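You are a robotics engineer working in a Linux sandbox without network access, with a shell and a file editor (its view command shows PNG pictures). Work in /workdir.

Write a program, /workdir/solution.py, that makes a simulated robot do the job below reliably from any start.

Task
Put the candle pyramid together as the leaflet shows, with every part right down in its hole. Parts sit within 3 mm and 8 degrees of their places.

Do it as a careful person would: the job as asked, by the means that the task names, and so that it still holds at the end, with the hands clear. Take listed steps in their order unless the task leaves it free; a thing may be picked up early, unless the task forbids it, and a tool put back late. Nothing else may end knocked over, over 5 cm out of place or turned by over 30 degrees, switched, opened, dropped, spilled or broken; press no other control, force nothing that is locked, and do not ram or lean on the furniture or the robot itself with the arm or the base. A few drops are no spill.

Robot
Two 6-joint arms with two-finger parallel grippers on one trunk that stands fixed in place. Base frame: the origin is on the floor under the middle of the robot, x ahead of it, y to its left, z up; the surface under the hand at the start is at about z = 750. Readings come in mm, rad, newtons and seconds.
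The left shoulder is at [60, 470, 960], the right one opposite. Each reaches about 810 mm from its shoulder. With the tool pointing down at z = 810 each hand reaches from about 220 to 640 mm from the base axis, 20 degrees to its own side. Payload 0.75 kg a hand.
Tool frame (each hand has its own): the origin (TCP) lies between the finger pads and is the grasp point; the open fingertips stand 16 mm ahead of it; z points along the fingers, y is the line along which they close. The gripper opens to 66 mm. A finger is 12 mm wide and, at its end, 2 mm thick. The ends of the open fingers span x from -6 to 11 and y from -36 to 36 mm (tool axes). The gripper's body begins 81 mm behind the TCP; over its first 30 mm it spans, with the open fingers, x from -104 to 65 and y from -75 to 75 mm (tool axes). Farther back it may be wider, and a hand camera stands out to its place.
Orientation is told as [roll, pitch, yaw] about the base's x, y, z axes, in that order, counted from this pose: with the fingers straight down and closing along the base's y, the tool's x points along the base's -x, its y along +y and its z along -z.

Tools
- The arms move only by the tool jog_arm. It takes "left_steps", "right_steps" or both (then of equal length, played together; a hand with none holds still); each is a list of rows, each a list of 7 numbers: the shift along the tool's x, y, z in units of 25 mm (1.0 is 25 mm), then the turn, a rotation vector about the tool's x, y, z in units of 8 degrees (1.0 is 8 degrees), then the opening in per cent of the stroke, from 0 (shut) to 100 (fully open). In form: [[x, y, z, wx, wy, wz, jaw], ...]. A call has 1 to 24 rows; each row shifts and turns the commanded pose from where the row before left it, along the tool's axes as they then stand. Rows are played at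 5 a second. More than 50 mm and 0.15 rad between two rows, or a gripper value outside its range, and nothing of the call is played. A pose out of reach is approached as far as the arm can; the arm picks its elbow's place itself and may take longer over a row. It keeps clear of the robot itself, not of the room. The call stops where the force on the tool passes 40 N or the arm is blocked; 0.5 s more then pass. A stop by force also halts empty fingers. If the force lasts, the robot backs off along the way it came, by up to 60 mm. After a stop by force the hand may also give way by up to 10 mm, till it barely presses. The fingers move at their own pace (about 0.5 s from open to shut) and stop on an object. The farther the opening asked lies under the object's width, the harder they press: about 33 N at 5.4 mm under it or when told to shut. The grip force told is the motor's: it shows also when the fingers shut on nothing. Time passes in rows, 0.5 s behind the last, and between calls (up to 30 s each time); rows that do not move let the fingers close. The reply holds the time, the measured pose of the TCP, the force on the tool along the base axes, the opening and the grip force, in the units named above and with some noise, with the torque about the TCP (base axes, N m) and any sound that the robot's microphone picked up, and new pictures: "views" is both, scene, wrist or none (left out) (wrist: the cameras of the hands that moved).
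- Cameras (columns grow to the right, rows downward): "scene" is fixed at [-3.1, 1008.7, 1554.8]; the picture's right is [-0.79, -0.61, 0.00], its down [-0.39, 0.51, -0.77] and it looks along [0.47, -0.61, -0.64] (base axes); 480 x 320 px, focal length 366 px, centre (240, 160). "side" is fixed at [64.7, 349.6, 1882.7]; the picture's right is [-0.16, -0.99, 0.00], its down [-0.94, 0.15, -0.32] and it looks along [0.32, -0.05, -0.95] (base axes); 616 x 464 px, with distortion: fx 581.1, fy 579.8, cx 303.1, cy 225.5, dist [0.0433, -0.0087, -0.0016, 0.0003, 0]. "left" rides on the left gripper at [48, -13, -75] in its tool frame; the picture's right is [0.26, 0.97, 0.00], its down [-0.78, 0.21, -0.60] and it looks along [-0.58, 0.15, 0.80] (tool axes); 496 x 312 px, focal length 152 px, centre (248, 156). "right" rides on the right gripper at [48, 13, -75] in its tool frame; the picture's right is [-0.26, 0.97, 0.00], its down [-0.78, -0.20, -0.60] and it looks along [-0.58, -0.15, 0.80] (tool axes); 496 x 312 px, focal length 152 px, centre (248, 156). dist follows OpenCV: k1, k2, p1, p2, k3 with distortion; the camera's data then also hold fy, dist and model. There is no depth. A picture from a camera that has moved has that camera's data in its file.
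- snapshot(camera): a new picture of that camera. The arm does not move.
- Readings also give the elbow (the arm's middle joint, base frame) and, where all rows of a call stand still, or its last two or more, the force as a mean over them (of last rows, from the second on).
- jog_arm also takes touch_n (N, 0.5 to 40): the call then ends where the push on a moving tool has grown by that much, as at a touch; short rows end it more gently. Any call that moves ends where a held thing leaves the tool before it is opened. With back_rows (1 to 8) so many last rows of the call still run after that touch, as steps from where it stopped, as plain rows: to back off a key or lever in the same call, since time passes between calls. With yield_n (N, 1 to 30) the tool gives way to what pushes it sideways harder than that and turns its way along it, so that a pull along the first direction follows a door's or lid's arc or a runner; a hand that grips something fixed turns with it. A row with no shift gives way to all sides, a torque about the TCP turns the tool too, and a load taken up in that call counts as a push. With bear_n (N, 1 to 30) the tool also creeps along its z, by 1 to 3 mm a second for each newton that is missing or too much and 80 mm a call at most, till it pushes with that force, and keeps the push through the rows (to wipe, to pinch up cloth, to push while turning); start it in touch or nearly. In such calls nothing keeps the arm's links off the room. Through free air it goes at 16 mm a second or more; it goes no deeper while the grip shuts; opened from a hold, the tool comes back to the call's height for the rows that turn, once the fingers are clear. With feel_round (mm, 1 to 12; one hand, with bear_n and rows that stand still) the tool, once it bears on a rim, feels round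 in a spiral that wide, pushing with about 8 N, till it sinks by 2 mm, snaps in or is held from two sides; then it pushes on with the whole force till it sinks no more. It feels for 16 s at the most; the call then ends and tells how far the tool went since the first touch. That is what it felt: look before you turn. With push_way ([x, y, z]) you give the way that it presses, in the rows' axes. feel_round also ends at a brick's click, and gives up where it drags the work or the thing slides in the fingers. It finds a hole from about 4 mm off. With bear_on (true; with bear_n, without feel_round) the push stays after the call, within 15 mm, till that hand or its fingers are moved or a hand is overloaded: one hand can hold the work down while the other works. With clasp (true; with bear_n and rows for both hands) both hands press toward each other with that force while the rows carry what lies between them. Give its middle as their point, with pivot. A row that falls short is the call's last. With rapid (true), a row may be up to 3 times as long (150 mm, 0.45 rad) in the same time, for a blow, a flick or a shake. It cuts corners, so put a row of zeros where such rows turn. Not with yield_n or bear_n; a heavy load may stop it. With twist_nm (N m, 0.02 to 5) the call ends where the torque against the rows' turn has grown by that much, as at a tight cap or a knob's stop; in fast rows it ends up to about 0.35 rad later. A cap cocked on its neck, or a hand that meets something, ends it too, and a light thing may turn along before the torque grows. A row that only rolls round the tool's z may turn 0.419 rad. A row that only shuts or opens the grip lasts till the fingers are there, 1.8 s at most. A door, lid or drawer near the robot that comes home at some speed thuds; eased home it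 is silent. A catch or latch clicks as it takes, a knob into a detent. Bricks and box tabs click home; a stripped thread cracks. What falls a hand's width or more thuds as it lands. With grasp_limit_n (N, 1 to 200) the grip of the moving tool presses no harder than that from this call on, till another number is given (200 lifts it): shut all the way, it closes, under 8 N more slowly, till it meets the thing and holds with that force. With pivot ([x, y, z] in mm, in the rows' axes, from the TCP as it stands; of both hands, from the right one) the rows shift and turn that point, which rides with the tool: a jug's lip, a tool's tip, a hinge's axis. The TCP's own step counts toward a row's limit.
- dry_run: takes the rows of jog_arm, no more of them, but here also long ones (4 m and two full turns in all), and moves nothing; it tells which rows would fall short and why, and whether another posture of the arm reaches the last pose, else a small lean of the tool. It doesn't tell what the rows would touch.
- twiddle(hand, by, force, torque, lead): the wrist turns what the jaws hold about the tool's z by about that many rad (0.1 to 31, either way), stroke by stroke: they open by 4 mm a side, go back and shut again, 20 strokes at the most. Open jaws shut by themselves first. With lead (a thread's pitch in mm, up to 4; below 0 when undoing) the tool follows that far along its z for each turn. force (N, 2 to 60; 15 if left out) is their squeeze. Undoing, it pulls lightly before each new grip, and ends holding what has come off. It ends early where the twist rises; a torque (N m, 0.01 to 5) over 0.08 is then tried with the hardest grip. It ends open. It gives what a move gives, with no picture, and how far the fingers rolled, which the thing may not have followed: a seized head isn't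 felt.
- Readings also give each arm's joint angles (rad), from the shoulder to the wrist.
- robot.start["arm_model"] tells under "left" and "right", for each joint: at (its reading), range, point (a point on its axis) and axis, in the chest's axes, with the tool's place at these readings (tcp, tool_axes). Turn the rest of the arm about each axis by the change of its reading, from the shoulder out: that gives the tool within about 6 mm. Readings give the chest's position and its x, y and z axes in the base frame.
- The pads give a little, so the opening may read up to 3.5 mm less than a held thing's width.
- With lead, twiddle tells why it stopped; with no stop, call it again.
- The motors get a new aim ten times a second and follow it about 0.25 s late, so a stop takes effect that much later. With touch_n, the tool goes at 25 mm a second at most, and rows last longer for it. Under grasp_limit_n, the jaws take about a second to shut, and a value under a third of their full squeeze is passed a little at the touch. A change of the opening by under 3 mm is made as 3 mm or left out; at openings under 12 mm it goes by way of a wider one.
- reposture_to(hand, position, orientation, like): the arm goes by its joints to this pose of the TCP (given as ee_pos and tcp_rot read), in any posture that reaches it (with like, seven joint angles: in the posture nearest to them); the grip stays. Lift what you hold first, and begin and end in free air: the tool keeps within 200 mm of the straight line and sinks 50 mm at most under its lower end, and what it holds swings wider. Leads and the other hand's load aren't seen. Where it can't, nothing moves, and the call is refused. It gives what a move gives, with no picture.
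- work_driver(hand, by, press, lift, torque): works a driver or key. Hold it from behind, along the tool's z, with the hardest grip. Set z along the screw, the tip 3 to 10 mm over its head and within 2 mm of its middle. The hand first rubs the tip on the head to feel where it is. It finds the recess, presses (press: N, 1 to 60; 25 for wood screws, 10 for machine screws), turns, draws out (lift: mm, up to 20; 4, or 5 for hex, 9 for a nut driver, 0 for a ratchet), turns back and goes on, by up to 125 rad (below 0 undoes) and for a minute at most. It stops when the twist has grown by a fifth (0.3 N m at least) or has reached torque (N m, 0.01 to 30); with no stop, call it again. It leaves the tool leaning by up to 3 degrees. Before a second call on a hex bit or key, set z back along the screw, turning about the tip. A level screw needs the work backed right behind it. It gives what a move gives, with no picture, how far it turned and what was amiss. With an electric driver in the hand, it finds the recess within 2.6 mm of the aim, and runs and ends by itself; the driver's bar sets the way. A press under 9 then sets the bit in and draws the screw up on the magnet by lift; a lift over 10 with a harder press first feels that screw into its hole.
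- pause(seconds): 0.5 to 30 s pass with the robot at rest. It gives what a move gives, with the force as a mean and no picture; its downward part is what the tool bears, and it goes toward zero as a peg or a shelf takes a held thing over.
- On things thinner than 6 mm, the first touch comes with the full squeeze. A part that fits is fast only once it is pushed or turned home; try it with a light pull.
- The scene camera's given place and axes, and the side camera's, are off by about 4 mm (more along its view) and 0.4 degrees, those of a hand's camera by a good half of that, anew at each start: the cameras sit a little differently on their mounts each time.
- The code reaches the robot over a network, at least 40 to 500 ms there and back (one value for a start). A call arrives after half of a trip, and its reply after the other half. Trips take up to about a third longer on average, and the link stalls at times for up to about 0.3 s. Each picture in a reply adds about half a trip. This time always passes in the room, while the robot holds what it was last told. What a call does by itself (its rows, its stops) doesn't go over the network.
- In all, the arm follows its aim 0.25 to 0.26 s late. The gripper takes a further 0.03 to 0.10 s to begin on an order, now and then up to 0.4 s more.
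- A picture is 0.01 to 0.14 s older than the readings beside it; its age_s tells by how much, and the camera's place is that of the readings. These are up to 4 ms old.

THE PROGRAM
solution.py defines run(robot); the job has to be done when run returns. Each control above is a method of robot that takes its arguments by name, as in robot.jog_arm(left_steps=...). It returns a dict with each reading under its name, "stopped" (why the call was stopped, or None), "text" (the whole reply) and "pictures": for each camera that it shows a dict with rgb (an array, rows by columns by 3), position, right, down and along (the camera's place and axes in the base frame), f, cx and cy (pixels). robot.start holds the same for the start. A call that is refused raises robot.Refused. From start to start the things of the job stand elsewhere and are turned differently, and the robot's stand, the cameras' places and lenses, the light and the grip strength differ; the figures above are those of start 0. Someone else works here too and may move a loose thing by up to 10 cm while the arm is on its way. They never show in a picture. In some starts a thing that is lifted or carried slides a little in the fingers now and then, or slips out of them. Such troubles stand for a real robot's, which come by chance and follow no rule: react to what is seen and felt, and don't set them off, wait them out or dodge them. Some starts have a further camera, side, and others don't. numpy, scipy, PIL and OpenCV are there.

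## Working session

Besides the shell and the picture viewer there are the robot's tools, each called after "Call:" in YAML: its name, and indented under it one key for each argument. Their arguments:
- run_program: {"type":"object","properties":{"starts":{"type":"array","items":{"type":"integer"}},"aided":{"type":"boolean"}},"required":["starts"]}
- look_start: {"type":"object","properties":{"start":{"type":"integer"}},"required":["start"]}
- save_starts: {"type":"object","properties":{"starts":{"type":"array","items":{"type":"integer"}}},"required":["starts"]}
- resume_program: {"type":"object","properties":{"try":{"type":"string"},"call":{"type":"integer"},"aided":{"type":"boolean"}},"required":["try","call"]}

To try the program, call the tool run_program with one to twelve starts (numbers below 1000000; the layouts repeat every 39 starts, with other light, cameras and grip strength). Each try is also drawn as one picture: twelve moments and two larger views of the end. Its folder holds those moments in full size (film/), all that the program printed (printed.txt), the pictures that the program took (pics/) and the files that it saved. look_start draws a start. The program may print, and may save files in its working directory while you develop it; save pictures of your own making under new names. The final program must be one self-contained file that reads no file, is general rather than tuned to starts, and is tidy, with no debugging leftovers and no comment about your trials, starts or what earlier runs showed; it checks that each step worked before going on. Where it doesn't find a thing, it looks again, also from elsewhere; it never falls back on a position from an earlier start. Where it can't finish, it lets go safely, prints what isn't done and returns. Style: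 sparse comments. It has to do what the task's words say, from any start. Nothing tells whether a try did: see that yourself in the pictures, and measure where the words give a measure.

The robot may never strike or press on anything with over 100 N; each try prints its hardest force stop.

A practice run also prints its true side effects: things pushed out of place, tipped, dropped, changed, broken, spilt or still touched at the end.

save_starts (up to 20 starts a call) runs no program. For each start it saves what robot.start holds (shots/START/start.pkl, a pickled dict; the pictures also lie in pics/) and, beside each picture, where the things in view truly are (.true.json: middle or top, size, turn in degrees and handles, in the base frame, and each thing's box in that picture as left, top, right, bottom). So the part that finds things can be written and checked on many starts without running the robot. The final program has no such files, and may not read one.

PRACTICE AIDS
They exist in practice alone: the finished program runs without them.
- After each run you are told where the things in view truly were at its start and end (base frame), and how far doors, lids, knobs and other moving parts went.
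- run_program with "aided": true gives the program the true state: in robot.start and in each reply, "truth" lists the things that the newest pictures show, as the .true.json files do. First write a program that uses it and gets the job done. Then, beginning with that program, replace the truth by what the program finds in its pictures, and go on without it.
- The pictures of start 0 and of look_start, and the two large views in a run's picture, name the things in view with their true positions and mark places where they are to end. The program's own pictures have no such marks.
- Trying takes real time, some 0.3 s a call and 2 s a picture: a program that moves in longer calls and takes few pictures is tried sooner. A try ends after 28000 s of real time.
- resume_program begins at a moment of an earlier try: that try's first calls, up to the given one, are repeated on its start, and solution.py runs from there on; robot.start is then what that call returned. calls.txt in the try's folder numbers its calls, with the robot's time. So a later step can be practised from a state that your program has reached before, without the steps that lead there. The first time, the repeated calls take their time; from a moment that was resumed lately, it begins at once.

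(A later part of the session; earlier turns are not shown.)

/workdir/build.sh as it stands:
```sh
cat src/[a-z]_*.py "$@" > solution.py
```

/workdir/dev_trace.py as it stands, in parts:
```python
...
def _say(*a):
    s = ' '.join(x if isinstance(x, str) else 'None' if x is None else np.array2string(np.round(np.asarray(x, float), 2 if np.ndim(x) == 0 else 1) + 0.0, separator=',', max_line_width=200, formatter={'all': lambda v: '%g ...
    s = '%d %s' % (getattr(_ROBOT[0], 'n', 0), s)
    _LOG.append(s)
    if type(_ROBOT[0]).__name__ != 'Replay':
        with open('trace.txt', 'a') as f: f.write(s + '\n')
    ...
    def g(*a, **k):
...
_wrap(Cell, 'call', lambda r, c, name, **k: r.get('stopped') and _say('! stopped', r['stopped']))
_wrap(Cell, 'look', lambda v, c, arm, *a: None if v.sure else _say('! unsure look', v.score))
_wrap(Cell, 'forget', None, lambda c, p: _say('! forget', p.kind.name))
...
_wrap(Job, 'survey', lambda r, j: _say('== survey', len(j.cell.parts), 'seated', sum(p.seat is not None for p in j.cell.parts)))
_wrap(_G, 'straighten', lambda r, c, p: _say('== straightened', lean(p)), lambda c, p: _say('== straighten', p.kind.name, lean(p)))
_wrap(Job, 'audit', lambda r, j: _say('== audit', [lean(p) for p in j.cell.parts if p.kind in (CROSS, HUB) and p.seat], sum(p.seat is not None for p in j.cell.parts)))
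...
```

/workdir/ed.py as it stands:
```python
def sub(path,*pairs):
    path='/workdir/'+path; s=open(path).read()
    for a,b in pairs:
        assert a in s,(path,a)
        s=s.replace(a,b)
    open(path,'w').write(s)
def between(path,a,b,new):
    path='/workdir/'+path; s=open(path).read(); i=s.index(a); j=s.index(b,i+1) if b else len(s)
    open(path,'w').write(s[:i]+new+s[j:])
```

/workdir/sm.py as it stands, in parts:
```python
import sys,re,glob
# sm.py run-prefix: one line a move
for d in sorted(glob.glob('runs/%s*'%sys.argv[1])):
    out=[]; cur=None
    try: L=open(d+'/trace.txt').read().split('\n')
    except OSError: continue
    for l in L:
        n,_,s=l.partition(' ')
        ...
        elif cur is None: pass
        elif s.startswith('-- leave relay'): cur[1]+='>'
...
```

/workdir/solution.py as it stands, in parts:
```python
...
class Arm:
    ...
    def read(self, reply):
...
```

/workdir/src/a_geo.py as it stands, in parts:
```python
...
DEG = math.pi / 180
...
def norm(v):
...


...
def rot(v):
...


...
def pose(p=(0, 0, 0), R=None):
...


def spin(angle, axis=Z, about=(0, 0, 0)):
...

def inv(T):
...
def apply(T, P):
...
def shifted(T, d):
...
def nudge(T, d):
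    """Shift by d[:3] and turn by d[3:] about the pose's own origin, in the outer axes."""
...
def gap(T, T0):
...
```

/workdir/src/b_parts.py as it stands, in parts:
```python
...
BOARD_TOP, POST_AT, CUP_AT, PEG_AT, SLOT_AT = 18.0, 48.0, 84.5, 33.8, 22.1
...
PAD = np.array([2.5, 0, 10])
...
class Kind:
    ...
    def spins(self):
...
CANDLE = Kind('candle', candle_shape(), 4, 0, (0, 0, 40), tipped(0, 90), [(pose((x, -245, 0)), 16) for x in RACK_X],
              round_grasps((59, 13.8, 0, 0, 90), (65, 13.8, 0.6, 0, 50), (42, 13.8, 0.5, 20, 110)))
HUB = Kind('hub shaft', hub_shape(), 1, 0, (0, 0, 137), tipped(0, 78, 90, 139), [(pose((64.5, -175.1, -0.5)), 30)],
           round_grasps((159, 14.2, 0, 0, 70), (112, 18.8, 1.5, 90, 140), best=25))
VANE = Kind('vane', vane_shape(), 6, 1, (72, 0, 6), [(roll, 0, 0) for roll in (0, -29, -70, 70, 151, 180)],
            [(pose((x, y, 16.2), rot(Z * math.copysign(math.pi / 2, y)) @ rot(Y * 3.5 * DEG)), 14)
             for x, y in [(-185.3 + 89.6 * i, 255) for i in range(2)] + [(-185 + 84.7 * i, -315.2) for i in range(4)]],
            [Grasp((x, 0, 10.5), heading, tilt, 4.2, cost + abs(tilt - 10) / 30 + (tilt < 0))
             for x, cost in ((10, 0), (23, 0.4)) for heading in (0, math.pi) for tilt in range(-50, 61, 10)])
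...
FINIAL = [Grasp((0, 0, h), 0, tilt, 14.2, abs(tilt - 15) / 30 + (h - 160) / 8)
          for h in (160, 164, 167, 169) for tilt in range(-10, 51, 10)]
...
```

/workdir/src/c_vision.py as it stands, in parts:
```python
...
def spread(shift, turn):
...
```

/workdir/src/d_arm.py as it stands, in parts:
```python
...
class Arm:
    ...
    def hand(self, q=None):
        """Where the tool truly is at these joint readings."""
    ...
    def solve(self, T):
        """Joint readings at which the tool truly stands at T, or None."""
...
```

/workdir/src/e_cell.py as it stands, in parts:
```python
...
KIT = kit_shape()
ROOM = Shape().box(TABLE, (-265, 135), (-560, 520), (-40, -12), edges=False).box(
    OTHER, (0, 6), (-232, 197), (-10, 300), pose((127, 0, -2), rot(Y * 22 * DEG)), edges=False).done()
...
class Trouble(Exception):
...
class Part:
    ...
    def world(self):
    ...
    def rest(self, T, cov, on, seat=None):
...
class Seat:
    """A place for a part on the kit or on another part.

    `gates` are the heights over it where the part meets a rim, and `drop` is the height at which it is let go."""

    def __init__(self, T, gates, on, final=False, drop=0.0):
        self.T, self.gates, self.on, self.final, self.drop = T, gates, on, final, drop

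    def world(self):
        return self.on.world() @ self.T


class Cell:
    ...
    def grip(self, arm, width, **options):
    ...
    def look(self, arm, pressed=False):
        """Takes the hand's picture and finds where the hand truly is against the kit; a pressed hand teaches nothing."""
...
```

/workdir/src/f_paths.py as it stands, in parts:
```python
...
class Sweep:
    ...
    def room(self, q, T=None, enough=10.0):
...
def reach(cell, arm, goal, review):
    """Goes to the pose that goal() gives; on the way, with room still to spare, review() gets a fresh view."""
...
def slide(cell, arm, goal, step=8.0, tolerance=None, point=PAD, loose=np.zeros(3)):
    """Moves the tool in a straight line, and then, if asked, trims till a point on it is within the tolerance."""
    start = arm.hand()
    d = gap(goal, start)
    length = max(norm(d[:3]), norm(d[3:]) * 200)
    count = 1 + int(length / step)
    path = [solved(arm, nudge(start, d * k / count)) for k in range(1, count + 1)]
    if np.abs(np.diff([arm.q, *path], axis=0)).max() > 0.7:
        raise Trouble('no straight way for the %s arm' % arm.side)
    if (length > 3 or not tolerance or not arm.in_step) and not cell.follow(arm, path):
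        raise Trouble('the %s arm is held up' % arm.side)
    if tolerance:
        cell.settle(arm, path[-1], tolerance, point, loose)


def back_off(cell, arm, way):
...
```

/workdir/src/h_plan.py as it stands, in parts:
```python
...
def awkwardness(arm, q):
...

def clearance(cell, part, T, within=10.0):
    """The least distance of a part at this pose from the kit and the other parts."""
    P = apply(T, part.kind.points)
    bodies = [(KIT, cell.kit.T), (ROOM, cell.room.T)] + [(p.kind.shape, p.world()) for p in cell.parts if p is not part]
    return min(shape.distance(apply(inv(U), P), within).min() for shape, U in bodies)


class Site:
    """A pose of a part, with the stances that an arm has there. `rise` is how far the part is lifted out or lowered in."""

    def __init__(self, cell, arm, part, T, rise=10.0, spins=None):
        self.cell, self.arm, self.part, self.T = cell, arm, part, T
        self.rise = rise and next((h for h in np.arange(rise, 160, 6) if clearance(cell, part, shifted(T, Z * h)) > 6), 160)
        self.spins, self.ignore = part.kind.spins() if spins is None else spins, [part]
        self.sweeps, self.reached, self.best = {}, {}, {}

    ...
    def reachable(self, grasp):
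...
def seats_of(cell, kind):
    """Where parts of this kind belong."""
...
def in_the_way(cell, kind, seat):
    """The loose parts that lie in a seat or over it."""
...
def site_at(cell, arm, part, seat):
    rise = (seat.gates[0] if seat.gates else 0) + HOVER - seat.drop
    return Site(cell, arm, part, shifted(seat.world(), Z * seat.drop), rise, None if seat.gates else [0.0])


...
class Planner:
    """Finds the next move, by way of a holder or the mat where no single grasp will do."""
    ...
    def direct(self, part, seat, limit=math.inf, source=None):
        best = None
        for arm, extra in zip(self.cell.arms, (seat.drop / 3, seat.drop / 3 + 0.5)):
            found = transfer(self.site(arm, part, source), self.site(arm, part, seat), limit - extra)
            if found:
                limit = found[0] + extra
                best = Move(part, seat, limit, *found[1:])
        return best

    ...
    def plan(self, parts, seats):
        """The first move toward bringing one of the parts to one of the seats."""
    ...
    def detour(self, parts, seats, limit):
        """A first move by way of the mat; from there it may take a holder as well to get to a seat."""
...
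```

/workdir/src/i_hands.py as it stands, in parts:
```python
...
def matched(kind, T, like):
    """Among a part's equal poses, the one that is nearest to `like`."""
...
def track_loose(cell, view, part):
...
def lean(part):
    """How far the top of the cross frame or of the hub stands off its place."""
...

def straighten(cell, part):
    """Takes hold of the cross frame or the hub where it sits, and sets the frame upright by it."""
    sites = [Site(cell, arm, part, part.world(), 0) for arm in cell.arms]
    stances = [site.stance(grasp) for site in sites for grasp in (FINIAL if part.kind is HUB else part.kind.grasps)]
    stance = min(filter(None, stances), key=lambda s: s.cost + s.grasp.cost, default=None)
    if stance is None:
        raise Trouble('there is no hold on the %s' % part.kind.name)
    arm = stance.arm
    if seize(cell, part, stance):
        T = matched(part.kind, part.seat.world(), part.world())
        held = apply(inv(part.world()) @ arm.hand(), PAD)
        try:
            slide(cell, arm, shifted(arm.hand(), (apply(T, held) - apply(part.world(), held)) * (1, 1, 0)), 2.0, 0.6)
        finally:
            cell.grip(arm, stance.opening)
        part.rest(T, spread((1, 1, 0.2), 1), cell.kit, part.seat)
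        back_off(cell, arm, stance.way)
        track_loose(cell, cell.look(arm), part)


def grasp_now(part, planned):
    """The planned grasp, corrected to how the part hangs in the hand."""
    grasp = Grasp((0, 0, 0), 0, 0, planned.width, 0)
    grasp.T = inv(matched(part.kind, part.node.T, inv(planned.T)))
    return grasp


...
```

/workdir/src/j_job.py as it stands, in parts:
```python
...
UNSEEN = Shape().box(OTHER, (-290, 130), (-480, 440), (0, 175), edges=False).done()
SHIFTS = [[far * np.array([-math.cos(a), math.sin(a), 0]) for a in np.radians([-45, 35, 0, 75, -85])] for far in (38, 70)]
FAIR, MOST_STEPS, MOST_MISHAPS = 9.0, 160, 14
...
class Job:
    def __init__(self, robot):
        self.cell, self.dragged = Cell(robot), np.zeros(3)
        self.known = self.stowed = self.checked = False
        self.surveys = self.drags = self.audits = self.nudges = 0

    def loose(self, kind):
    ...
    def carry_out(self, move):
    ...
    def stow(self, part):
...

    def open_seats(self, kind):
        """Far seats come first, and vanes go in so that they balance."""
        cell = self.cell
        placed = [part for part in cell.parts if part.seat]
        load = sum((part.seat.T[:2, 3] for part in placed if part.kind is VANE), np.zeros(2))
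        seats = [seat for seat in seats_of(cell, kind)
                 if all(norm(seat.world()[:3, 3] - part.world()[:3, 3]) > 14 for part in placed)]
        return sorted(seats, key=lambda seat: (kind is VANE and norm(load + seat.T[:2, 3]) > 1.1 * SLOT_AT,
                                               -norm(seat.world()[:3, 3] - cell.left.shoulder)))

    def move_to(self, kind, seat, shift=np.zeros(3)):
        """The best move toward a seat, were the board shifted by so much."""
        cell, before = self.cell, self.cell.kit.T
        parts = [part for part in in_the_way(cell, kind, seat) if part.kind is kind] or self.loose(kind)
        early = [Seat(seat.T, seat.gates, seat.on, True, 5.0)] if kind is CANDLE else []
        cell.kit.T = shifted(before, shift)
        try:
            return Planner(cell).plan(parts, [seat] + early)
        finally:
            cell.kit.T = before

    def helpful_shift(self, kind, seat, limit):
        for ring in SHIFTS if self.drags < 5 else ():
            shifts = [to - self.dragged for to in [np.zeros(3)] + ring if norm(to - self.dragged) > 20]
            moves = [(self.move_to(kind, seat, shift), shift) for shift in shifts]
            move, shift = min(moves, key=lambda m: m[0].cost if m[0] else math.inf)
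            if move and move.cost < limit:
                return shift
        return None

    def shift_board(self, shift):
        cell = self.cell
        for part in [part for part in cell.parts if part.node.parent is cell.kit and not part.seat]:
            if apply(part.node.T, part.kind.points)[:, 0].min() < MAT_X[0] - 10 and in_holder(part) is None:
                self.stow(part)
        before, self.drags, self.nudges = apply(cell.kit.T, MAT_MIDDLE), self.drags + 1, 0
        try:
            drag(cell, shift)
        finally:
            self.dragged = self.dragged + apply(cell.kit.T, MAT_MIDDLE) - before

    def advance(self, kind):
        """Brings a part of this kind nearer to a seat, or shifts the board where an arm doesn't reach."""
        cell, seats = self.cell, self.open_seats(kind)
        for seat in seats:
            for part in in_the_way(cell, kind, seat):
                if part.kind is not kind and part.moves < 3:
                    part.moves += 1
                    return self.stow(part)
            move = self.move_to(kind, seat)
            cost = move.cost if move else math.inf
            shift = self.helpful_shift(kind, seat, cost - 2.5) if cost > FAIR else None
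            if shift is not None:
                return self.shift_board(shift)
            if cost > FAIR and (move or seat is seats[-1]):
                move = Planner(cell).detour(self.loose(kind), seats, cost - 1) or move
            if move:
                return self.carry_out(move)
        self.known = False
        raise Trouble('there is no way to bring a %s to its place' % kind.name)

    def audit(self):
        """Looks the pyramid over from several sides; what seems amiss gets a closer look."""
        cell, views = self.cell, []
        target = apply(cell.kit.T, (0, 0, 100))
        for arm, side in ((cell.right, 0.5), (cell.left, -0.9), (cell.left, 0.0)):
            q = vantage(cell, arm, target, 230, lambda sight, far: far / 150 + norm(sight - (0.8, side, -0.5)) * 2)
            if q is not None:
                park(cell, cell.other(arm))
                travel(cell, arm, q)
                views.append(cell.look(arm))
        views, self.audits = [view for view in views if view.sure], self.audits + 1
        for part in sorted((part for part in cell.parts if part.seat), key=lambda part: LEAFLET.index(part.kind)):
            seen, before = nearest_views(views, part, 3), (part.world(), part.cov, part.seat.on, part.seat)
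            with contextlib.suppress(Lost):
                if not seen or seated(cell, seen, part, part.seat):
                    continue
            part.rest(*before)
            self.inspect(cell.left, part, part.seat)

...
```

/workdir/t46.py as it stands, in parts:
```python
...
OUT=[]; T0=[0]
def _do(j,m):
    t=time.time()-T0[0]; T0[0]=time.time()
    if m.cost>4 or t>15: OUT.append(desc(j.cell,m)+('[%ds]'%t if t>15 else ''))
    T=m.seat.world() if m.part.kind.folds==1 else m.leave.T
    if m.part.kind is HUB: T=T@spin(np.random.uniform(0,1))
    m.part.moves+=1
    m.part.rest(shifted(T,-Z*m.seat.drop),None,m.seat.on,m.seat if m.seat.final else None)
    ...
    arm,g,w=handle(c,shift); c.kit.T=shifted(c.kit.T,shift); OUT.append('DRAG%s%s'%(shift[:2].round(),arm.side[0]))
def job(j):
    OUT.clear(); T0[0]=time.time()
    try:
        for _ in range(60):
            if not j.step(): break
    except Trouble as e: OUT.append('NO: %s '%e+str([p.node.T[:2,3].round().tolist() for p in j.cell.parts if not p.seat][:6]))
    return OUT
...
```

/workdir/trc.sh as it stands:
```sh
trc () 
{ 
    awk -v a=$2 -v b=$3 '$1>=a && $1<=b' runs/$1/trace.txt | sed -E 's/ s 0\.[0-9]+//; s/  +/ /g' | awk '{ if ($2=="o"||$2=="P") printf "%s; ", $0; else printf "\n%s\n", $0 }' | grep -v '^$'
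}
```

```bash
cd /workdir && cat > tmp.py <<'EOF'
from ed import *
sub('src/e_cell.py',
('''    `gates` are the heights over it where the part meets a rim, and `drop` is the height at which it is let go."""

    def __init__(self, T, gates, on, final=False, drop=0.0):
        self.T, self.gates, self.on, self.final, self.drop = T, gates, on, final, drop
''','''    `gates` are the heights over it where the part meets a rim, `drop` is the height at which it is let go, and
    `turn` is how far the hub has to be turned first to bring a slot here."""

    def __init__(self, T, gates, on, final=False, drop=0.0, turn=0.0):
        self.T, self.gates, self.on, self.final, self.drop, self.turn = T, gates, on, final, drop, turn
        self.cost = drop / 3 + (1 + abs(turn) * 0.8 if turn else 0)
'''))
sub('src/f_paths.py',
('''    start = arm.hand()
    d = gap(goal, start)
''','''    start = arm.hand() @ pose(point)
    d = gap(goal @ pose(point), start)
'''),
('''nudge(start, d * k / count))''','''nudge(start, d * k / count) @ pose(-point))'''),
('''"""Moves the tool in a straight line, and then, if asked, trims till a point on it is within the tolerance."""''','''"""Moves a point on the tool in a straight line, and then, if asked, trims till it is within the tolerance."""'''))
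sub('src/h_plan.py',
('''def clearance(cell, part, T, within=10.0):''','''def clearance(cell, part, T, within=10.0, ignore=()):'''),
('''    bodies = [(KIT, cell.kit.T), (ROOM, cell.room.T)] + [(p.kind.shape, p.world()) for p in cell.parts if p is not part]
''','''    bodies = [(KIT, cell.kit.T), (ROOM, cell.room.T)]
    bodies += [(p.kind.shape, p.world()) for p in cell.parts if p is not part and p not in ignore]
'''),
('''rise=10.0, spins=None):''','''rise=10.0, spins=None, ignore=()):'''),
('''        self.rise = rise and next((h for h in np.arange(rise, 160, 6) if clearance(cell, part, shifted(T, Z * h)) > 6), 160)
        self.spins, self.ignore = part.kind.spins() if spins is None else spins, [part]
''','''        self.spins, self.ignore = part.kind.spins() if spins is None else spins, [part, *ignore]
        clear = (h for h in np.arange(rise, 160, 6) if clearance(cell, part, shifted(T, Z * h), ignore=ignore) > 6)
        self.rise = rise and next(clear, 160)
'''),
('''    return Site(cell, arm, part, shifted(seat.world(), Z * seat.drop), rise, None if seat.gates else [0.0])
''','''    turning = [p for p in cell.parts if seat.turn and p.node.parent is seat.on]
    return Site(cell, arm, part, shifted(seat.world(), Z * seat.drop), rise, None if seat.gates else [0.0], turning)
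'''),
('(seat.drop / 3, seat.drop / 3 + 0.5)','(seat.cost, seat.cost + 0.5)'))
between('src/i_hands.py','def straighten','def grasp_now','''def straighten(cell, part, turn=0.0):
    """Takes hold of the cross frame or the hub where it sits, sets the frame upright by it and, if asked, turns it."""
    upright, found = matched(part.kind, part.seat.world(), part.world()), []
    for arm, turn in itertools.product(cell.arms, {turn, turn / 2}):
        site = Site(cell, arm, part, part.world(), 0)
        change = upright @ spin(turn) @ inv(part.world())
        for grasp in FINIAL if part.kind is HUB else part.kind.grasps:
            site.reached[grasp] = sorted((max(cost, awkwardness(arm, end)), a) for cost, a in site.reachable(grasp)
                                         for end in [arm.solve(change @ site.T @ spin(a) @ grasp.T)] if end is not None)
            stance = site.stance(grasp)
            if stance:
                found.append((stance.cost + grasp.cost - 3 * abs(turn), len(found), stance, turn))
    if not found:
        raise Trouble('there is no hold on the %s' % part.kind.name)
    stance, turn = min(found)[2:]
    arm = stance.arm
    if not seize(cell, part, stance):
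        return
    T = matched(part.kind, part.seat.world(), part.world()) @ spin(turn)
    pads, held = arm.hand() @ pose(PAD), apply(inv(part.world()) @ arm.hand(), PAD)
    goal = pose(np.r_[apply(T, held)[:2], pads[2, 3]], rot(Z * turn) @ pads[:3, :3]) @ pose(-PAD)
    try:
        slide(cell, arm, goal, 5.0)
        part.rest(T, spread((1, 1, 0.2), (1, 1, 3)), cell.kit, part.seat)
        cell.look(arm, pressed=True)
        slide(cell, arm, nudge(goal, 0.7 * gap(arm.hand(), arm.node.T) * (1, 1, 0, 0, 0, 0)), 3.0, 0.7)
    finally:
        cell.grip(arm, stance.opening)
    back_off(cell, arm, rot(Z * turn) @ stance.way)
    track_loose(cell, cell.look(arm), part)


''')
between('src/j_job.py','    def open_seats','    def shift_board','''    def open_seats(self, kind):
        """Lists of seats that may be filled next, the preferred list first: far seats go before near ones."""
        cell = self.cell
        placed = [part for part in cell.parts if part.seat]
        seats = [seat for seat in seats_of(cell, kind)
                 if all(norm(seat.world()[:3, 3] - part.world()[:3, 3]) > 14 for part in placed)]
        seats.sort(key=lambda seat: (not in_the_way(cell, kind, seat), -norm(seat.world()[:3, 3] - cell.left.shoulder)))
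        if kind is CANDLE:
            return [[seat, Seat(seat.T, seat.gates, seat.on, True, drop=5.0)] for seat in seats]
        if kind is not VANE or seats and in_the_way(cell, kind, seats[0]):
            return [[seat] for seat in seats]
        # Vanes go in so that they balance, and the hub is turned to suit the arm.
        load = sum((part.seat.T[:2, 3] for part in placed if part.kind is VANE), np.zeros(2))
        even, dial = [seat for seat in seats if norm(load + seat.T[:2, 3]) < 1.1 * SLOT_AT] or seats, {}
        for turn, seat in itertools.product(np.radians(sorted(range(-160, 181, 20), key=abs)), even):
            T = spin(turn) @ seat.T
            if not turn or self.turns < 16:
                dial.setdefault(round(math.atan2(T[1, 0], T[0, 0]) / DEG) % 360, Seat(T, seat.gates, seat.on, True, turn=turn))
        return [list(dial.values()), seats]

    def helpful_shift(self, parts, seats, limit):
        """The shift of the board that suits all these parts best, if it brings one within the limit."""
        cell, before, found = self.cell, self.cell.kit.T, []
        for to in SHIFTS if self.drags < 6 else ():
            if norm(to - self.dragged) > 20:
                cell.kit.T = shifted(before, to - self.dragged)
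                planner = Planner(cell)
                costs = [move.cost if move else math.inf for part in parts for move in [planner.plan([part], seats)]]
                cell.kit.T = before
                if min(costs) < limit:
                    found.append((np.minimum(costs, 18).mean() + 1.5 * (norm(to) > 43), len(found), to - self.dragged))
        return min(found)[2] if found else None

''')
between('src/j_job.py','    def advance','    def audit','''    def advance(self, kind):
        """Brings a part of this kind nearer to a seat, or shifts the board where an arm doesn't reach."""
        cell, choices = self.cell, self.open_seats(kind)
        for seats in choices:
            blocking = [part for seat in seats if not seat.turn for part in in_the_way(cell, kind, seat)]
            for part in blocking:
                if part.kind is not kind and part.moves < 3:
                    part.moves += 1
                    return self.stow(part)
            parts = [part for part in self.loose(kind) if part in blocking] or self.loose(kind)
            move = Planner(cell).plan(parts, seats)
            cost = move.cost if move else math.inf
            if cost > FAIR:
                shift = self.helpful_shift(parts, seats, cost - 2.5)
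                if shift is not None:
                    return self.shift_board(shift)
                move = Planner(cell).detour(parts, seats, cost - 1) or move
            if move and move.seat.turn:
                self.turns += 1
                hub = next(part for part in cell.parts if part.node is move.seat.on)
                return straighten(cell, hub, float(np.clip(move.seat.turn, -60 * DEG, 60 * DEG)))
            if move:
                return self.carry_out(move)
        self.known = False
        raise Trouble('there is no way to bring a %s to its place' % kind.name)

''')
sub('src/j_job.py',('self.audits = self.nudges = 0','self.audits = self.nudges = self.turns = 0'),
('''SHIFTS = [[far * np.array([-math.cos(a), math.sin(a), 0]) for a in np.radians([-45, 35, 0, 75, -85])] for far in (38, 70)]''',
'''SHIFTS = [far * np.array([-math.cos(a), math.sin(a), 0])
          for far, ways in ((0, [0]), (38, [-45, 0, 40]), (70, [-45, -5, 35, 70])) for a in np.radians(ways)]'''))
sub('dev_trace.py',("lambda r, c, p: _say('== straightened', lean(p)), lambda c, p: _say('== straighten', p.kind.name, lean(p)))","lambda r, c, p, t=0: _say('== straightened', lean(p), math.atan2(*p.world()[1::-1, 0]) / DEG), lambda c, p, t=0: _say('== straighten', p.kind.name, lean(p), 'turn', t / DEG, math.atan2(*p.world()[1::-1, 0]) / DEG))"))
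sub('t46.py',('def job(j):','''class Got(Exception): pass
def seize(c,p,s): raise Got(s)
_st=straighten
def straighten(c,p,turn=0.0):
    try: _st(c,p,turn)
    except Got as g:
        import sys as _s
        tb=_s.exc_info()[2].tb_next; turn=tb.tb_frame.f_locals['turn']; s=g.args[0]
        OUT.append('T%d(%.1f)'%(turn/DEG,s.cost)); p.node.T=p.node.T@spin(turn)
def job(j):'''),('if m.cost>4 or t>15:','if m.cost>4 or t>25 or m.part.kind is VANE:'),("if t>15 else","if t>25 else"))
EOF
python tmp.py && sh build.sh && (OMP_NUM_THREADS=1 timeout 570 python t46.py 9 12 0 > o1.txt 2>&1 &  OMP_NUM_THREADS=1 timeout 570 python t46.py 34 14 > o2.txt 2>&1; wait); cat o1.txt o2.txt
```

```text
9 [575. 235.] vaneR>h 4.3(28/6)[173s], DRAG[-57.  40.]l, cand 4.4(60/60), vane 2.3(3/0)[37s], vane 2.4(6/10), vane 2.9(16/20), vane 4.7(27/30), vaneR>h 9.0(14/14), vane 3.1(16/20), DRAG[-12. -46.]l, vaneR>m 9.0(24/39)[48s], vane 1.7(32/10), DRAG[70.  6.]l | 384s
34 [567. 137.] hub >h 4.5(24/70), vane>h 1.5(2/4)[126s], DRAG[-57.  40.]l, cand 4.1(10/10), vane 2.3(4/0)[30s], vane 2.9(7/10), vane 7.4(37/40), DRAG[  8. -90.]l, vaneR 6.1(43/40)[77s], T-40(0.2), vaneR 6.1(44/40), T59(0.9), T59(0.9), T40(0.8), vaneR 6.3(44/40)[158s], DRAG[49. 49.]r | 471s
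```

```bash
cd /workdir && sh build.sh dev_trace.py dev_log.py && python -c "exec(open('solution.py').read())" && cat dev_log.py | head -40
```

```text
import pickle as _pk, time as _tm
class _Rec:
    def __init__(s, robot):
        s._r, s.start, s.Refused, s._f, s.n = robot, robot.start, robot.Refused, open('rec.pkl', 'wb'), 0
        s._put('start', {}, robot.start)
    def _put(s, name, k, o):
        if isinstance(o, dict) and o.get('pictures'):
            o = dict(o, pictures={c: dict(p, rgb=cv2.imencode('.png', p['rgb'])[1]) for c, p in o['pictures'].items()})
        _pk.dump((name, k, o), s._f); s._f.flush()
    def __getattr__(s, name):
        def f(**k):
            s.n += 1
            try: o = getattr(s._r, name)(**k)
            except s.Refused as e: s._put(name, k, str(e)); raise
            s._put(name, k, o); return o
        return f
_run = run
def run(robot):
    _run(robot if type(robot).__name__ == 'Replay' else _Rec(robot))
```

Call:
run_program:
  starts: [22,35,0,21]
  aided: true

```text
start 22: the program ran to its end; ended at 5896 s after 3788 calls; force stops 0; side effects: py post2 on the floor; picture: runs/024_start22/film.png
truly, at the start (base frame, mm): snow disc middle [355.0, 155.0, 787.0], turned -90.0 degrees; wooden fir middle [380.0, 382.0, 794.0], turned -167.0 degrees; wooden snowman middle [370.0, 302.0, 793.0], turned 32.0 degrees; turned post middle [360.0, 460.0, 838.0], turned -90.0 degrees; pyramid candle middle [360.0, 45.0, 797.0], turned -90.0 degrees; turned post middle [440.0, 460.0, 838.0], turned -90.0 degrees; pyramid candle middle [440.0, 45.0, 797.0], turned -90.0 degrees; turned post middle [520.0, 460.0, 838.0], turned -90.0 degrees; pyramid candle middle [520.0, 45.0, 797.0], turned -90.0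 degrees; turned post middle [600.0, 460.0, 838.0], turned -90.0 degrees; pyramid candle middle [600.0, 45.0, 797.0], turned -90.0 degrees; cross frame middle [553.0, 608.0, 767.0], turned 81.0 degrees; hub shaft middle [589.0, 113.0, 848.0], turned -90.0 degrees; wooden vane middle [340.0, 594.0, 777.0], turned 90.0 degrees; wooden vane middle [430.0, 594.0, 777.0], turned 90.0 degrees; wooden vane middle [340.0, -75.0, 777.0], turned -90.0 degrees
truly, at the end (base frame, mm): snow disc middle [535.0, 292.0, 793.0], turned -63.0 degrees; wooden fir middle [551.0, 261.0, 821.0], turned 53.0 degrees; wooden snowman middle [519.0, 322.0, 820.0], turned 32.0 degrees; turned post middle [563.0, 355.0, 790.0], turned 95.0 degrees; pyramid candle middle [360.0, 45.0, 797.0], turned -90.0 degrees; turned post middle [585.0, 337.0, 838.0], turned -68.0 degrees; pyramid candle middle [440.0, 45.0, 797.0], turned -90.0 degrees; turned post middle [-207.0, 870.0, 8.0], turned 110.0 degrees; pyramid candle middle [520.0, 45.0, 797.0], turned -90.0 degrees; turned post middle [622.0, 169.0, 779.0], turned -96.0 degrees; pyramid candle middle [600.0, 45.0, 797.0], turned -90.0 degrees; cross frame middle [553.0, 608.0, 767.0], turned 81.0 degrees; hub shaft middle [589.0, 112.0, 848.0], turned -91.0 degrees; wooden vane middle [340.0, 594.0, 777.0], turned 90.0 degrees; wooden vane middle [430.0, 594.0, 777.0], turned 90.0 degrees; wooden vane middle [340.0, -75.0, 777.0], turned -90.0 degrees
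trouble: the post is not where it was
trouble: the post does not go in
trouble: the post does not go in
trouble: the post does not go in
trouble: the post is not right down
trouble: the post does not go in
trouble: the post does not go in
trouble: the post is not right down
trouble: the post is not right down
trouble: the post does not go in
trouble: the post does not go in
trouble: the post does not go in
trouble: the post does not go in
trouble: the post does not go in
trouble: the post does not go in
not done: 3 x post, 1 x cross frame, 4 x candle, 1 x hub shaft, 6 x vane

start 35: the program ran to its end; ended at 2053 s after 1340 calls; force stops 0; side effects: none; picture: runs/024_start35/film.png
truly, at the start (base frame, mm): snow disc middle [355.0, 105.0, 787.0], turned -90.0 degrees; wooden fir middle [333.0, 330.0, 794.0], turned 24.0 degrees; wooden snowman middle [504.0, 57.0, 793.0], turned 175.0 degrees; turned post middle [360.0, 410.0, 838.0], turned -90.0 degrees; pyramid candle middle [360.0, -5.0, 797.0], turned -90.0 degrees; turned post middle [440.0, 410.0, 838.0], turned -90.0 degrees; pyramid candle middle [440.0, -5.0, 797.0], turned -90.0 degrees; turned post middle [520.0, 410.0, 838.0], turned -90.0 degrees; pyramid candle middle [520.0, -5.0, 797.0], turned -90.0 degrees; turned post middle [600.0, 410.0, 838.0], turned -90.0 degrees; pyramid candle middle [600.0, -5.0, 797.0], turned -90.0 degrees; cross frame middle [611.0, 515.0, 767.0], turned -16.0 degrees; hub shaft middle [589.0, 63.0, 848.0], turned -90.0 degrees; wooden vane middle [340.0, 544.0, 777.0], turned 90.0 degrees; wooden vane middle [430.0, 544.0, 777.0], turned 90.0 degrees; wooden vane middle [340.0, -125.0, 777.0], turned -90.0 degrees
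truly, at the end (base frame, mm): snow disc middle [486.0, 234.0, 793.0], turned -75.0 degrees; wooden fir middle [494.0, 201.0, 821.0], turned -127.0 degrees; wooden snowman middle [476.0, 267.0, 820.0], turned -163.0 degrees; turned post middle [537.0, 278.0, 838.0], turned -101.0 degrees; pyramid candle middle [568.0, 228.0, 819.0], turned -83.0 degrees; turned post middle [530.0, 183.0, 838.0], turned -122.0 degrees; pyramid candle middle [480.0, 151.0, 819.0], turned 6.0 degrees; turned post middle [434.0, 189.0, 838.0], turned -106.0 degrees; pyramid candle middle [491.0, 317.0, 819.0], turned -119.0 degrees; turned post middle [441.0, 285.0, 838.0], turned -107.0 degrees; pyramid candle middle [403.0, 240.0, 819.0], turned -104.0 degrees; cross frame middle [485.0, 234.0, 897.0], turned -4.0 degrees; hub shaft middle [485.0, 234.0, 887.0], turned -91.0 degrees; wooden vane middle [483.0, 162.0, 946.0], turned -91.0 degrees; wooden vane middle [423.0, 270.0, 946.0], turned 149.0 degrees; wooden vane middle [547.0, 268.0, 946.0], turned 29.0 degrees
trouble: the vane is not where it was
the pyramid is complete

start 0: the program ran to its end; ended at 2588 s after 1341 calls; force stops 0; side effects: none; picture: runs/024_start0/film.png
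truly, at the start (base frame, mm): snow disc middle [286.0, 201.0, 781.0], turned 177.0 degrees; wooden fir middle [393.0, 469.0, 794.0], turned 58.0 degrees; wooden snowman middle [307.0, 436.0, 793.0], turned 161.0 degrees; turned post middle [360.0, 510.0, 838.0], turned -90.0 degrees; pyramid candle middle [360.0, 95.0, 797.0], turned -90.0 degrees; turned post middle [440.0, 510.0, 838.0], turned -90.0 degrees; pyramid candle middle [440.0, 95.0, 797.0], turned -90.0 degrees; turned post middle [520.0, 510.0, 838.0], turned -90.0 degrees; pyramid candle middle [520.0, 95.0, 797.0], turned -89.0 degrees; turned post middle [600.0, 510.0, 838.0], turned -90.0 degrees; pyramid candle middle [600.0, 95.0, 797.0], turned -90.0 degrees; cross frame middle [632.0, 703.0, 767.0], turned 174.0 degrees; hub shaft middle [498.0, 52.0, 829.0], turned -39.0 degrees; wooden vane middle [314.0, 583.0, 769.0], turned -39.0 degrees; wooden vane middle [430.0, 644.0, 777.0], turned 90.0 degrees; wooden vane middle [340.0, -25.0, 777.0], turned -90.0 degrees
truly, at the end (base frame, mm): snow disc middle [510.0, 350.0, 793.0], turned 75.0 degrees; wooden fir middle [518.0, 383.0, 821.0], turned -46.0 degrees; wooden snowman middle [501.0, 317.0, 820.0], turned 8.0 degrees; turned post middle [558.0, 302.0, 838.0], turned -121.0 degrees; turned post middle [461.0, 397.0, 838.0], turned -111.0 degrees; pyramid candle middle [509.0, 433.0, 819.0], turned -130.0 degrees; turned post middle [463.0, 301.0, 838.0], turned -121.0 degrees; pyramid candle middle [511.0, 267.0, 819.0], turned 20.0 degrees; turned post middle [558.0, 398.0, 838.0], turned -111.0 degrees; pyramid candle middle [427.0, 349.0, 819.0], turned -9.0 degrees; cross frame middle [510.0, 349.0, 897.0], turned 90.0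 degrees; hub shaft middle [509.0, 350.0, 887.0], turned 12.0 degrees; wooden vane middle [439.0, 335.0, 946.0], turned -168.0 degrees; wooden vane middle [556.0, 296.0, 946.0], turned -48.0 degrees; wooden vane middle [579.0, 364.0, 946.0], turned 12.0 degrees; wooden vane middle [531.0, 418.0, 946.0], turned 72.0 degrees
trouble: the vane is not where it was
trouble: no clear way for the left arm
trouble: no clear way for the left arm
trouble: no clear way for the left arm
the pyramid is complete

start 21: the program crashed; ended at 2706 s after 2010 calls; force stops 0; side effects: none; picture: runs/024_start21/film.png
truly, at the start (base frame, mm): snow disc middle [405.0, 5.0, 787.0], turned -90.0 degrees; wooden fir middle [396.0, 260.0, 794.0], turned -169.0 degrees; wooden snowman middle [537.0, -20.0, 793.0], turned 8.0 degrees; turned post middle [410.0, 310.0, 838.0], turned -90.0 degrees; pyramid candle middle [410.0, -105.0, 797.0], turned -90.0 degrees; turned post middle [490.0, 310.0, 838.0], turned -90.0 degrees; pyramid candle middle [490.0, -105.0, 797.0], turned -90.0 degrees; turned post middle [570.0, 310.0, 838.0], turned -90.0 degrees; pyramid candle middle [570.0, -105.0, 797.0], turned -90.0 degrees; turned post middle [650.0, 310.0, 838.0], turned -90.0 degrees; pyramid candle middle [650.0, -105.0, 797.0], turned -90.0 degrees; cross frame middle [602.0, 497.0, 767.0], turned 143.0 degrees; hub shaft middle [615.0, -28.0, 795.0], turned -113.0 degrees; wooden vane middle [390.0, 444.0, 777.0], turned 90.0 degrees; wooden vane middle [480.0, 444.0, 777.0], turned 90.0 degrees; wooden vane middle [390.0, -225.0, 777.0], turned -90.0 degrees
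truly, at the end (base frame, mm): snow disc middle [521.0, 100.0, 793.0], turned -72.0 degrees; wooden snowman middle [511.0, 133.0, 820.0], turned 7.0 degrees; turned post middle [470.0, 145.0, 838.0], turned -99.0 degrees; pyramid candle middle [604.0, 107.0, 819.0], turned -71.0 degrees; turned post middle [566.0, 151.0, 838.0], turned -99.0 degrees; pyramid candle middle [527.0, 17.0, 819.0], turned 17.0 degrees; turned post middle [573.0, 56.0, 838.0], turned -102.0 degrees; pyramid candle middle [515.0, 183.0, 819.0], turned -165.0 degrees; turned post middle [477.0, 49.0, 838.0], turned -114.0 degrees; pyramid candle middle [438.0, 94.0, 819.0], turned 64.0 degrees; cross frame middle [522.0, 100.0, 897.0], turned 94.0 degrees; hub shaft middle [521.0, 100.0, 887.0], turned 46.0 degrees; wooden vane middle [501.0, 169.0, 946.0], turned 106.0 degrees; wooden vane middle [590.0, 83.0, 946.0], turned -14.0 degrees; wooden vane middle [472.0, 48.0, 946.0], turned -134.0 degrees; wooden vane middle [449.0, -270.0, 777.0], turned -86.0 degrees
trouble: the candle does not go in
trouble: out of the reach of the left arm
trouble: out of the reach of the left arm
trouble: out of the reach of the left arm
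Traceback (most recent call last):
  File "solution.py", line 2489, in run
    _run(robot if type(robot).__name__ == 'Replay' else _Rec(robot))
    ~~~~^^^^^^^^^^^^^^^^^^^^^^^^^^^^^^^^^^^^^^^^^^^^^^^^^^^^^^^^^^^^
  File "solution.py", line 2416, in run
    job.work()
    ~~~~~~~~^^
  File "solution.py", line 2385, in work
    if not self.step():
           ~~~~~~~~~^^
  File "solution.py", line 2432, in g
    try: r = f(*a, **k)
             ~^^^^^^^^^
  File "solution.py", line 2367, in step
    self.advance(kind)
    ~~~~~~~~~~~~^^^^^^
  File "solution.py", line 2323, in advance
    return straighten(cell, hub, float(np.clip(move.seat.turn, -60 * DEG, 60 * DEG)))
  File "solution.py", line 2432, in g
    try: r = f(*a, **k)
             ~^^^^^^^^^
  File "solution.py", line 1904, in straighten
    cell.look(arm, pressed=True)
    ~~~~~~~~~^^^^^^^^^^^^^^^^^^^
  File "solution.py", line 2438, in g
    if after: after(r, *a, **k)
              ~~~~~^^^^^^^^^^^^
TypeError: <lambda>() got an unexpected keyword argument 'pressed'
```

```bash
cd /workdir && sed -i 's/lambda v, c, arm, \*a: None/lambda v, c, arm, *a, **k: None/' dev_trace.py && python sm.py 024 | cut -c1-420 | awk '/^_?start22|^024_start22/{n=0} {n++; print}' | sed -n '1,200p' | awk 'BEGIN{p=1} /start22/{c=0;s=1} /start35/{s=0} {if(s){c++; if(c>14) next}; print}'
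```

```text
024_start0 
   29 == survey 19 seated 0
   snow@29:2/1 fir@66:2/1 snow@95:2/1 post@130:5/2 post@174:7/2 post@237:3/2 post@276:6/2 cros@352:3/1 cand@393:16/11ss cand@578:3/2 cand@619:2/2s cand@661:7/2 hub>@735:1/0 hub@762:0/0 
   769 ! replan
   hub@769:4/2 vane@833:2/1 vane@870:0/0 
   904 ! stopped stopped in row 8 (left hand): the held thing left the tool; the commanded pose is now the measured one
   904 ! TROUBLE the vane is not where it was in run>reach>travel>follow>play
   906 ! forget vane
   930 == survey 19 seated 14
   vane@930:6/4ss vane@998:3/1 vane@1049:5/2s vane@1111:2/2s 
   1150 == drag [-57.3,40.2,0] from [525.3,341.8]
   1169 == dragged [473.8,383.8] 1.35
   vane>@1169:0/0 
   1198 ! TROUBLE no clear way for the left arm in run>reach>travel>route
   1201 ! put_away
   1202 ! TROUBLE no clear way for the left arm in run>reach>travel>route
   1205 ! put_away
   1205 ! let_go
   1206 ! TROUBLE no clear way for the left arm in let_go>reach>travel>route
   1209 ! put_away
   1209 ! let_go
   1216 ! forget vane
   1253 == survey 19 seated 18
   vane@1253:2/1 
   1298 == drag [51,-40.5,0] from [473.8,383.8]
   1318 == dragged [511.5,350.8] 0.84
   1337 == audit [1,1.3] 19
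  
024_start21 
   43 == survey 19 seated 0
   snow@43:3/1 fir@95:2/1 snow@133:19/8 post@299:10/4s post@424:4/2s post@470:6/2 post@554:6/2 cros@631:2/1 
   665 == drag [-57.3,40.2,0] from [569.9,143.3]
   684 == dragged [521.2,183.7] 1.74
   cand>@684:33/14s 
   996 ! TROUBLE the candle does not go in in run>enter
   1000 ! put_away
   cand@1022:23/10 
   1257 ! unsure look 0.74
   cand@1264:2/1 cand@1316:3/1 candR>@1359:2/1 cand@1406:3/2 hub>@1446:4/1 
   1461 ! TROUBLE out of the reach of the left arm in run>reach>solved
   1464 ! put_away
   1468 ! unsure look 0
   1471 ! unsure look 0
   1481 ! unsure look 0
   1490 ! unsure look 0
   1498 ! unsure look 0
   1500 ! unsure look 0
   1508 ! unsure look 0
   hub@1508:7/2 vane@1589:8/3 vane>@1666:6/5ss 
   1680 ! TROUBLE out of the reach of the left arm in run>reach>solved
   1683 ! put_away
   1742 ! NOT SEATED vane [-0.2,2.2,3.3] t 5.2 s 0.92
   vane@1742:0/0 
   1758 ! TROUBLE out of the reach of the left arm in run>reach>solved
   1761 ! put_away
   1761 ! let_go
   1770 ! forget vane
   1795 == survey 19 seated 14
   vane@1795:2/1 vane@1838:3/2 
   1884 == drag [-1.6,-87.8,0] from [521.2,183.7]
   1905 == dragged [531.4,120] 3.08
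   1905 == drag [-12.3,-22.7,0] from [531.4,120]
   1927 == dragged [516,104.2] 4.15
   vaneR@1927:4/2 
   1975 == straighten hub shaft 0.32 turn -60 45.32
  
024_start22 
   29 == survey 19 seated 0
   snow@29:2/1 fir@66:2/1 snow@98:3/1 post@137:9/4 post@236:6/2 post@306:12/5 post@425:5/3 
   482 ! TROUBLE the post is not where it was in seated
   486 ! TROUBLE the post is not where it was in seated
   488 ! forget post
   509 ! forget post
   511 == survey 19 seated 5
   post>@511:26/14s 
   720 ! TROUBLE the post does not go in in run>enter
   724 ! put_away
   727 ! unsure look 0.73
   730 ! unsure look 0.87
   734 ! unsure look 0.88
```

View /workdir/runs/024_start35/film.png

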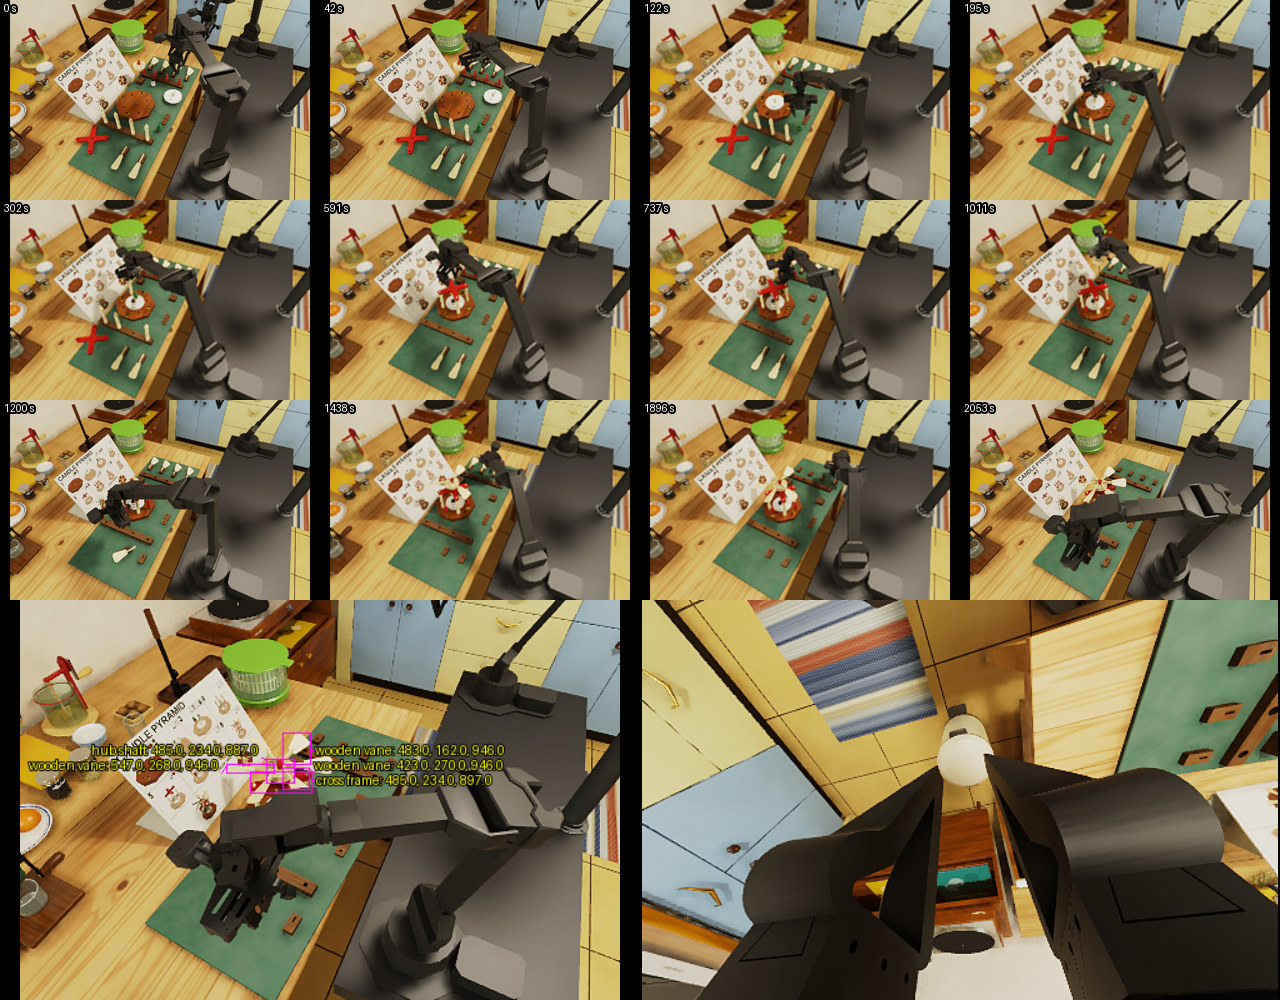

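```bash
cd /workdir && . ./trc.sh; trc 024_start22 137 490 | cut -c1-900; trc 024_start21 133 300 | cut -c1-1000
```

```text
137 seated snowman [0.1,0,0] t 0.4
137 == take post l [74,170,5] tilt 1 g [0,118] 20 tool 19 c 0 t 245
157 taken w 15.1 [-0.3,0.1,-0.3,-0.2,0.3,0.1]
157 -- leave final [48,-48,5] tool 20 c 0
163 o [0.4,1.2,29] t 0.2; 173 o [-0.4,0,16.8] t 0.3; 175 P [1.4,-0.6,16.6] t 0.3; 177 o [-0.4,0,15.4] t 0.1; 179 P [0.1,0.3,13.2] t 0.8; 183 o [0,0.7,17.1] t 0.5 off [1,-0.2]; 192 o [0.7,-0.9,16.4] t 0.8 off [1,-0.2]; 201 o [-1.3,1.4,14.3] t 0.2 off [1,-0.2]; 211 o [0.9,0.5,16.8] t 0.7 off [1,-0.2]; 213 P [0,0.6,14.1] t 0.2 off [1,-0.2]; 224 o [-0.5,0.4,15.2] t 0.5 off [-1,0.2]; 230 o [0,0,16.3] t 0.7 off [-1,0.2]; 232 P [-0.4,0,7.7] t 0.3 off [-1,0.2]; 
233 sunk [-0.9,0.7,0.9]
236 seated post [-0.8,0.3,0] t 0.2
236 == take post l [-85,170,5] tilt 0 g [0,118] 20 tool 20 c 0 t 395
252 taken w 15.1 [0.7,0.1,-0.1,0,0.5,0]
252 -- leave final [48,48,5] tool 20 c 0
258 o [-1.4,-1.1,29.6] t 0.2; 262 o [-0.8,1,17.4] t 0.4; 271 o [-0.1,0.2,18.5] t 0.5; 273 P [1.1,-0.1,15.4] t 0.4; 284 o [-2.1,0.2,16.9] t 0; 293 o [-1.7,-0.4,16.8] t 0.2; 299 o [0.4,-0.1,16.5] t 0.2; 301 P [-1.3,0.6,6.7] t 0.8; 
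303 sunk [0.8,0.4,0.6]
306 seated post [-1.3,0.3,0] t 0.3
306 == take post l [-5,170,5] tilt 0 g [0,118] 20 tool 20 c 0 t 503
320 taken w 15.1 [-0.7,-0.1,-0.8,-0.2,1,0.1]
320 -- leave final [-48,-48,5] tool 20 c 0
326 o [-0.6,1.2,29.2] t 0.3; 331 o [0.5,0.1,17] t 0.6; 333 P [2.1,-0.5,14] t 0.3; 343 o [0.2,0.5,16.3] t 0.4; 345 P [1.7,-0.1,13.4] t 0.2; 354 o [0.5,0.7,16.7] t 0.6 off [0.9,-0.3]; 363 o [0,1.5,16.4] t 0.5 off [0.9,-0.3]; 372 o [-0.7,-0.4,15.6] t 0.3 off [0.9,-0.3]; 381 o [0.8,1,16.5] t 0.4 off [0.9,-0.3]; 383 P [1.7,0.9,14.2] t 0.5 off [0.9,-0.3]; 393 o [-1.5,-0.8,16] t 0.5 off [-0.9,0.3]; 399 o [-1.1,0.2,16.4] t 0.2 off [-0.9,0.3]; 408 o [-0.2,0.5,17.4] t 0.2 off [-0.9,0.3]; 411 o [0.6,-0.1,16.1] t 0.2 off [-0.9,0.3]; 413 P [2.4,-0.8,13] t 0.2 off [-0.9,0.3]; 418 o [-0.4,-0.2,17.2] t 0.4 off [0.3,0.9]; 420 P [-0.8,-0.5,7.6] t 0.2 off [0.3,0.9]; 
422 sunk [-0.1,-0.2,0.9]
425 seated post [-0.7,0.3,0] t 0.3
425 == take post l [-166,171,5] tilt 0 g [0,118] 20 tool 20 c 0 t 681
441 taken w 15.1 [0.9,0,-0.3,-0.2,0.8,0.1]
441 -- leave final [-48,48,5] tool 20 c 0
447 o [-1.9,0.6,28] t 0.2; 453 o [0.7,0,16.8] t 0.7; 460 o [0,0.1,16.6] t 0.6; 462 P [3.2,-0.1,15.7] t 0.2; 471 o [0.1,0.5,16.6] t 0.4; 473 P [2.5,0,14] t 0.3; 475 o [-0.1,0.6,15.4] t 0.2 off [1,-0.2]; 477 P [-1.6,1.1,6.8] t 1 off [1,-0.2]; 
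479 sunk [0.2,-0.3,0.7]
482 ! TROUBLE the post is not where it was in seated
486 ! TROUBLE the post is not where it was in seated
488 ! forget post
133 seated fir [0.6,-0.1,0] t 0.8
133 == take snowman l [-39,-160,0] tilt 1 g [0,58] 30 tool 29 c 1.2 t 193
156 taken w 13.5 [0.4,0,-0.8,0.5,0.7,-0.3]
156 -- leave final [-11,33,25] tool 31 c 0
162 o [1.5,-1.2,24.7] t 1; 172 o [-0.8,-0.9,12.5] t 1.4; 180 o [-0.5,-0.4,12.9] t 1.3; 188 o [0.3,0.2,12.9] t 1.3; 190 P [-0.1,1,6.1] t 0.8; 195 o [-1.9,0.7,10.8] t 0.4; 198 o [0.2,-0.2,11.4] t 1.2; 200 P [1.3,-0.8,7.7] t 1; 211 o [-0.4,-0.2,11.3] t 2.4 off [0.9,-0.4]; 213 P [1.4,-1,7.4] t 2.3 off [0.9,-0.4]; 217 o [-0.7,-0.1,10.4] t 2.4 off [-0.9,0.4]; 226 o [0.9,0.5,11.2] t 2.5 off [-0.9,0.4]; 231 o [0.1,-0.5,10.6] t 1.7 off [-0.9,0.4]; 233 P [0.4,-0.3,8.3] t 1.5 off [-0.9,0.4]; 244 o [-1.6,-1.9,10] t 4.5 off [0.4,0.9]; 247 o [0.2,-0.2,9.6] t 1.9 off [0.4,0.9]; 249 P [1.2,-0.4,7.4] t 1.7 off [0.4,0.9]; 254 o [-0.6,-0.1,11] t 2.9 off [-0.4,-0.9]; 263 o [0.2,-0.1,9.7] t 2.9 off [-0.4,-0.9]; 265 P [1.7,-0.3,6.8] t 2.9 off [-0.4,-0.9]; 272 o [-1.5,-0.1,10.5] t 2.6 off [1.8,-0.8]; 275 o [1,0.4,10.8] t 2.2 off [1.8,-0.8]; 278 o [0.2,0.2,10.6] t 2 off [1.8,-0.8]; 280 P [0.9,0.1,8.4] t 1.9 off [1.8,-0.8]; 285 o [-0.1,-0.7,10] t 4.5 off [-1.8,0.8]; 293 o [0.4,-0.2,9.9] t 2.5 off [-1.8,0.8]; 2
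296 sunk [0.6,0.1,-0.2]
299 seated snowman [0.2,-0.1,0] t 0.3
299 == take post l [-6,170,6] tilt 0 g [0,118] 30 tool 30 c 0 t 375
```

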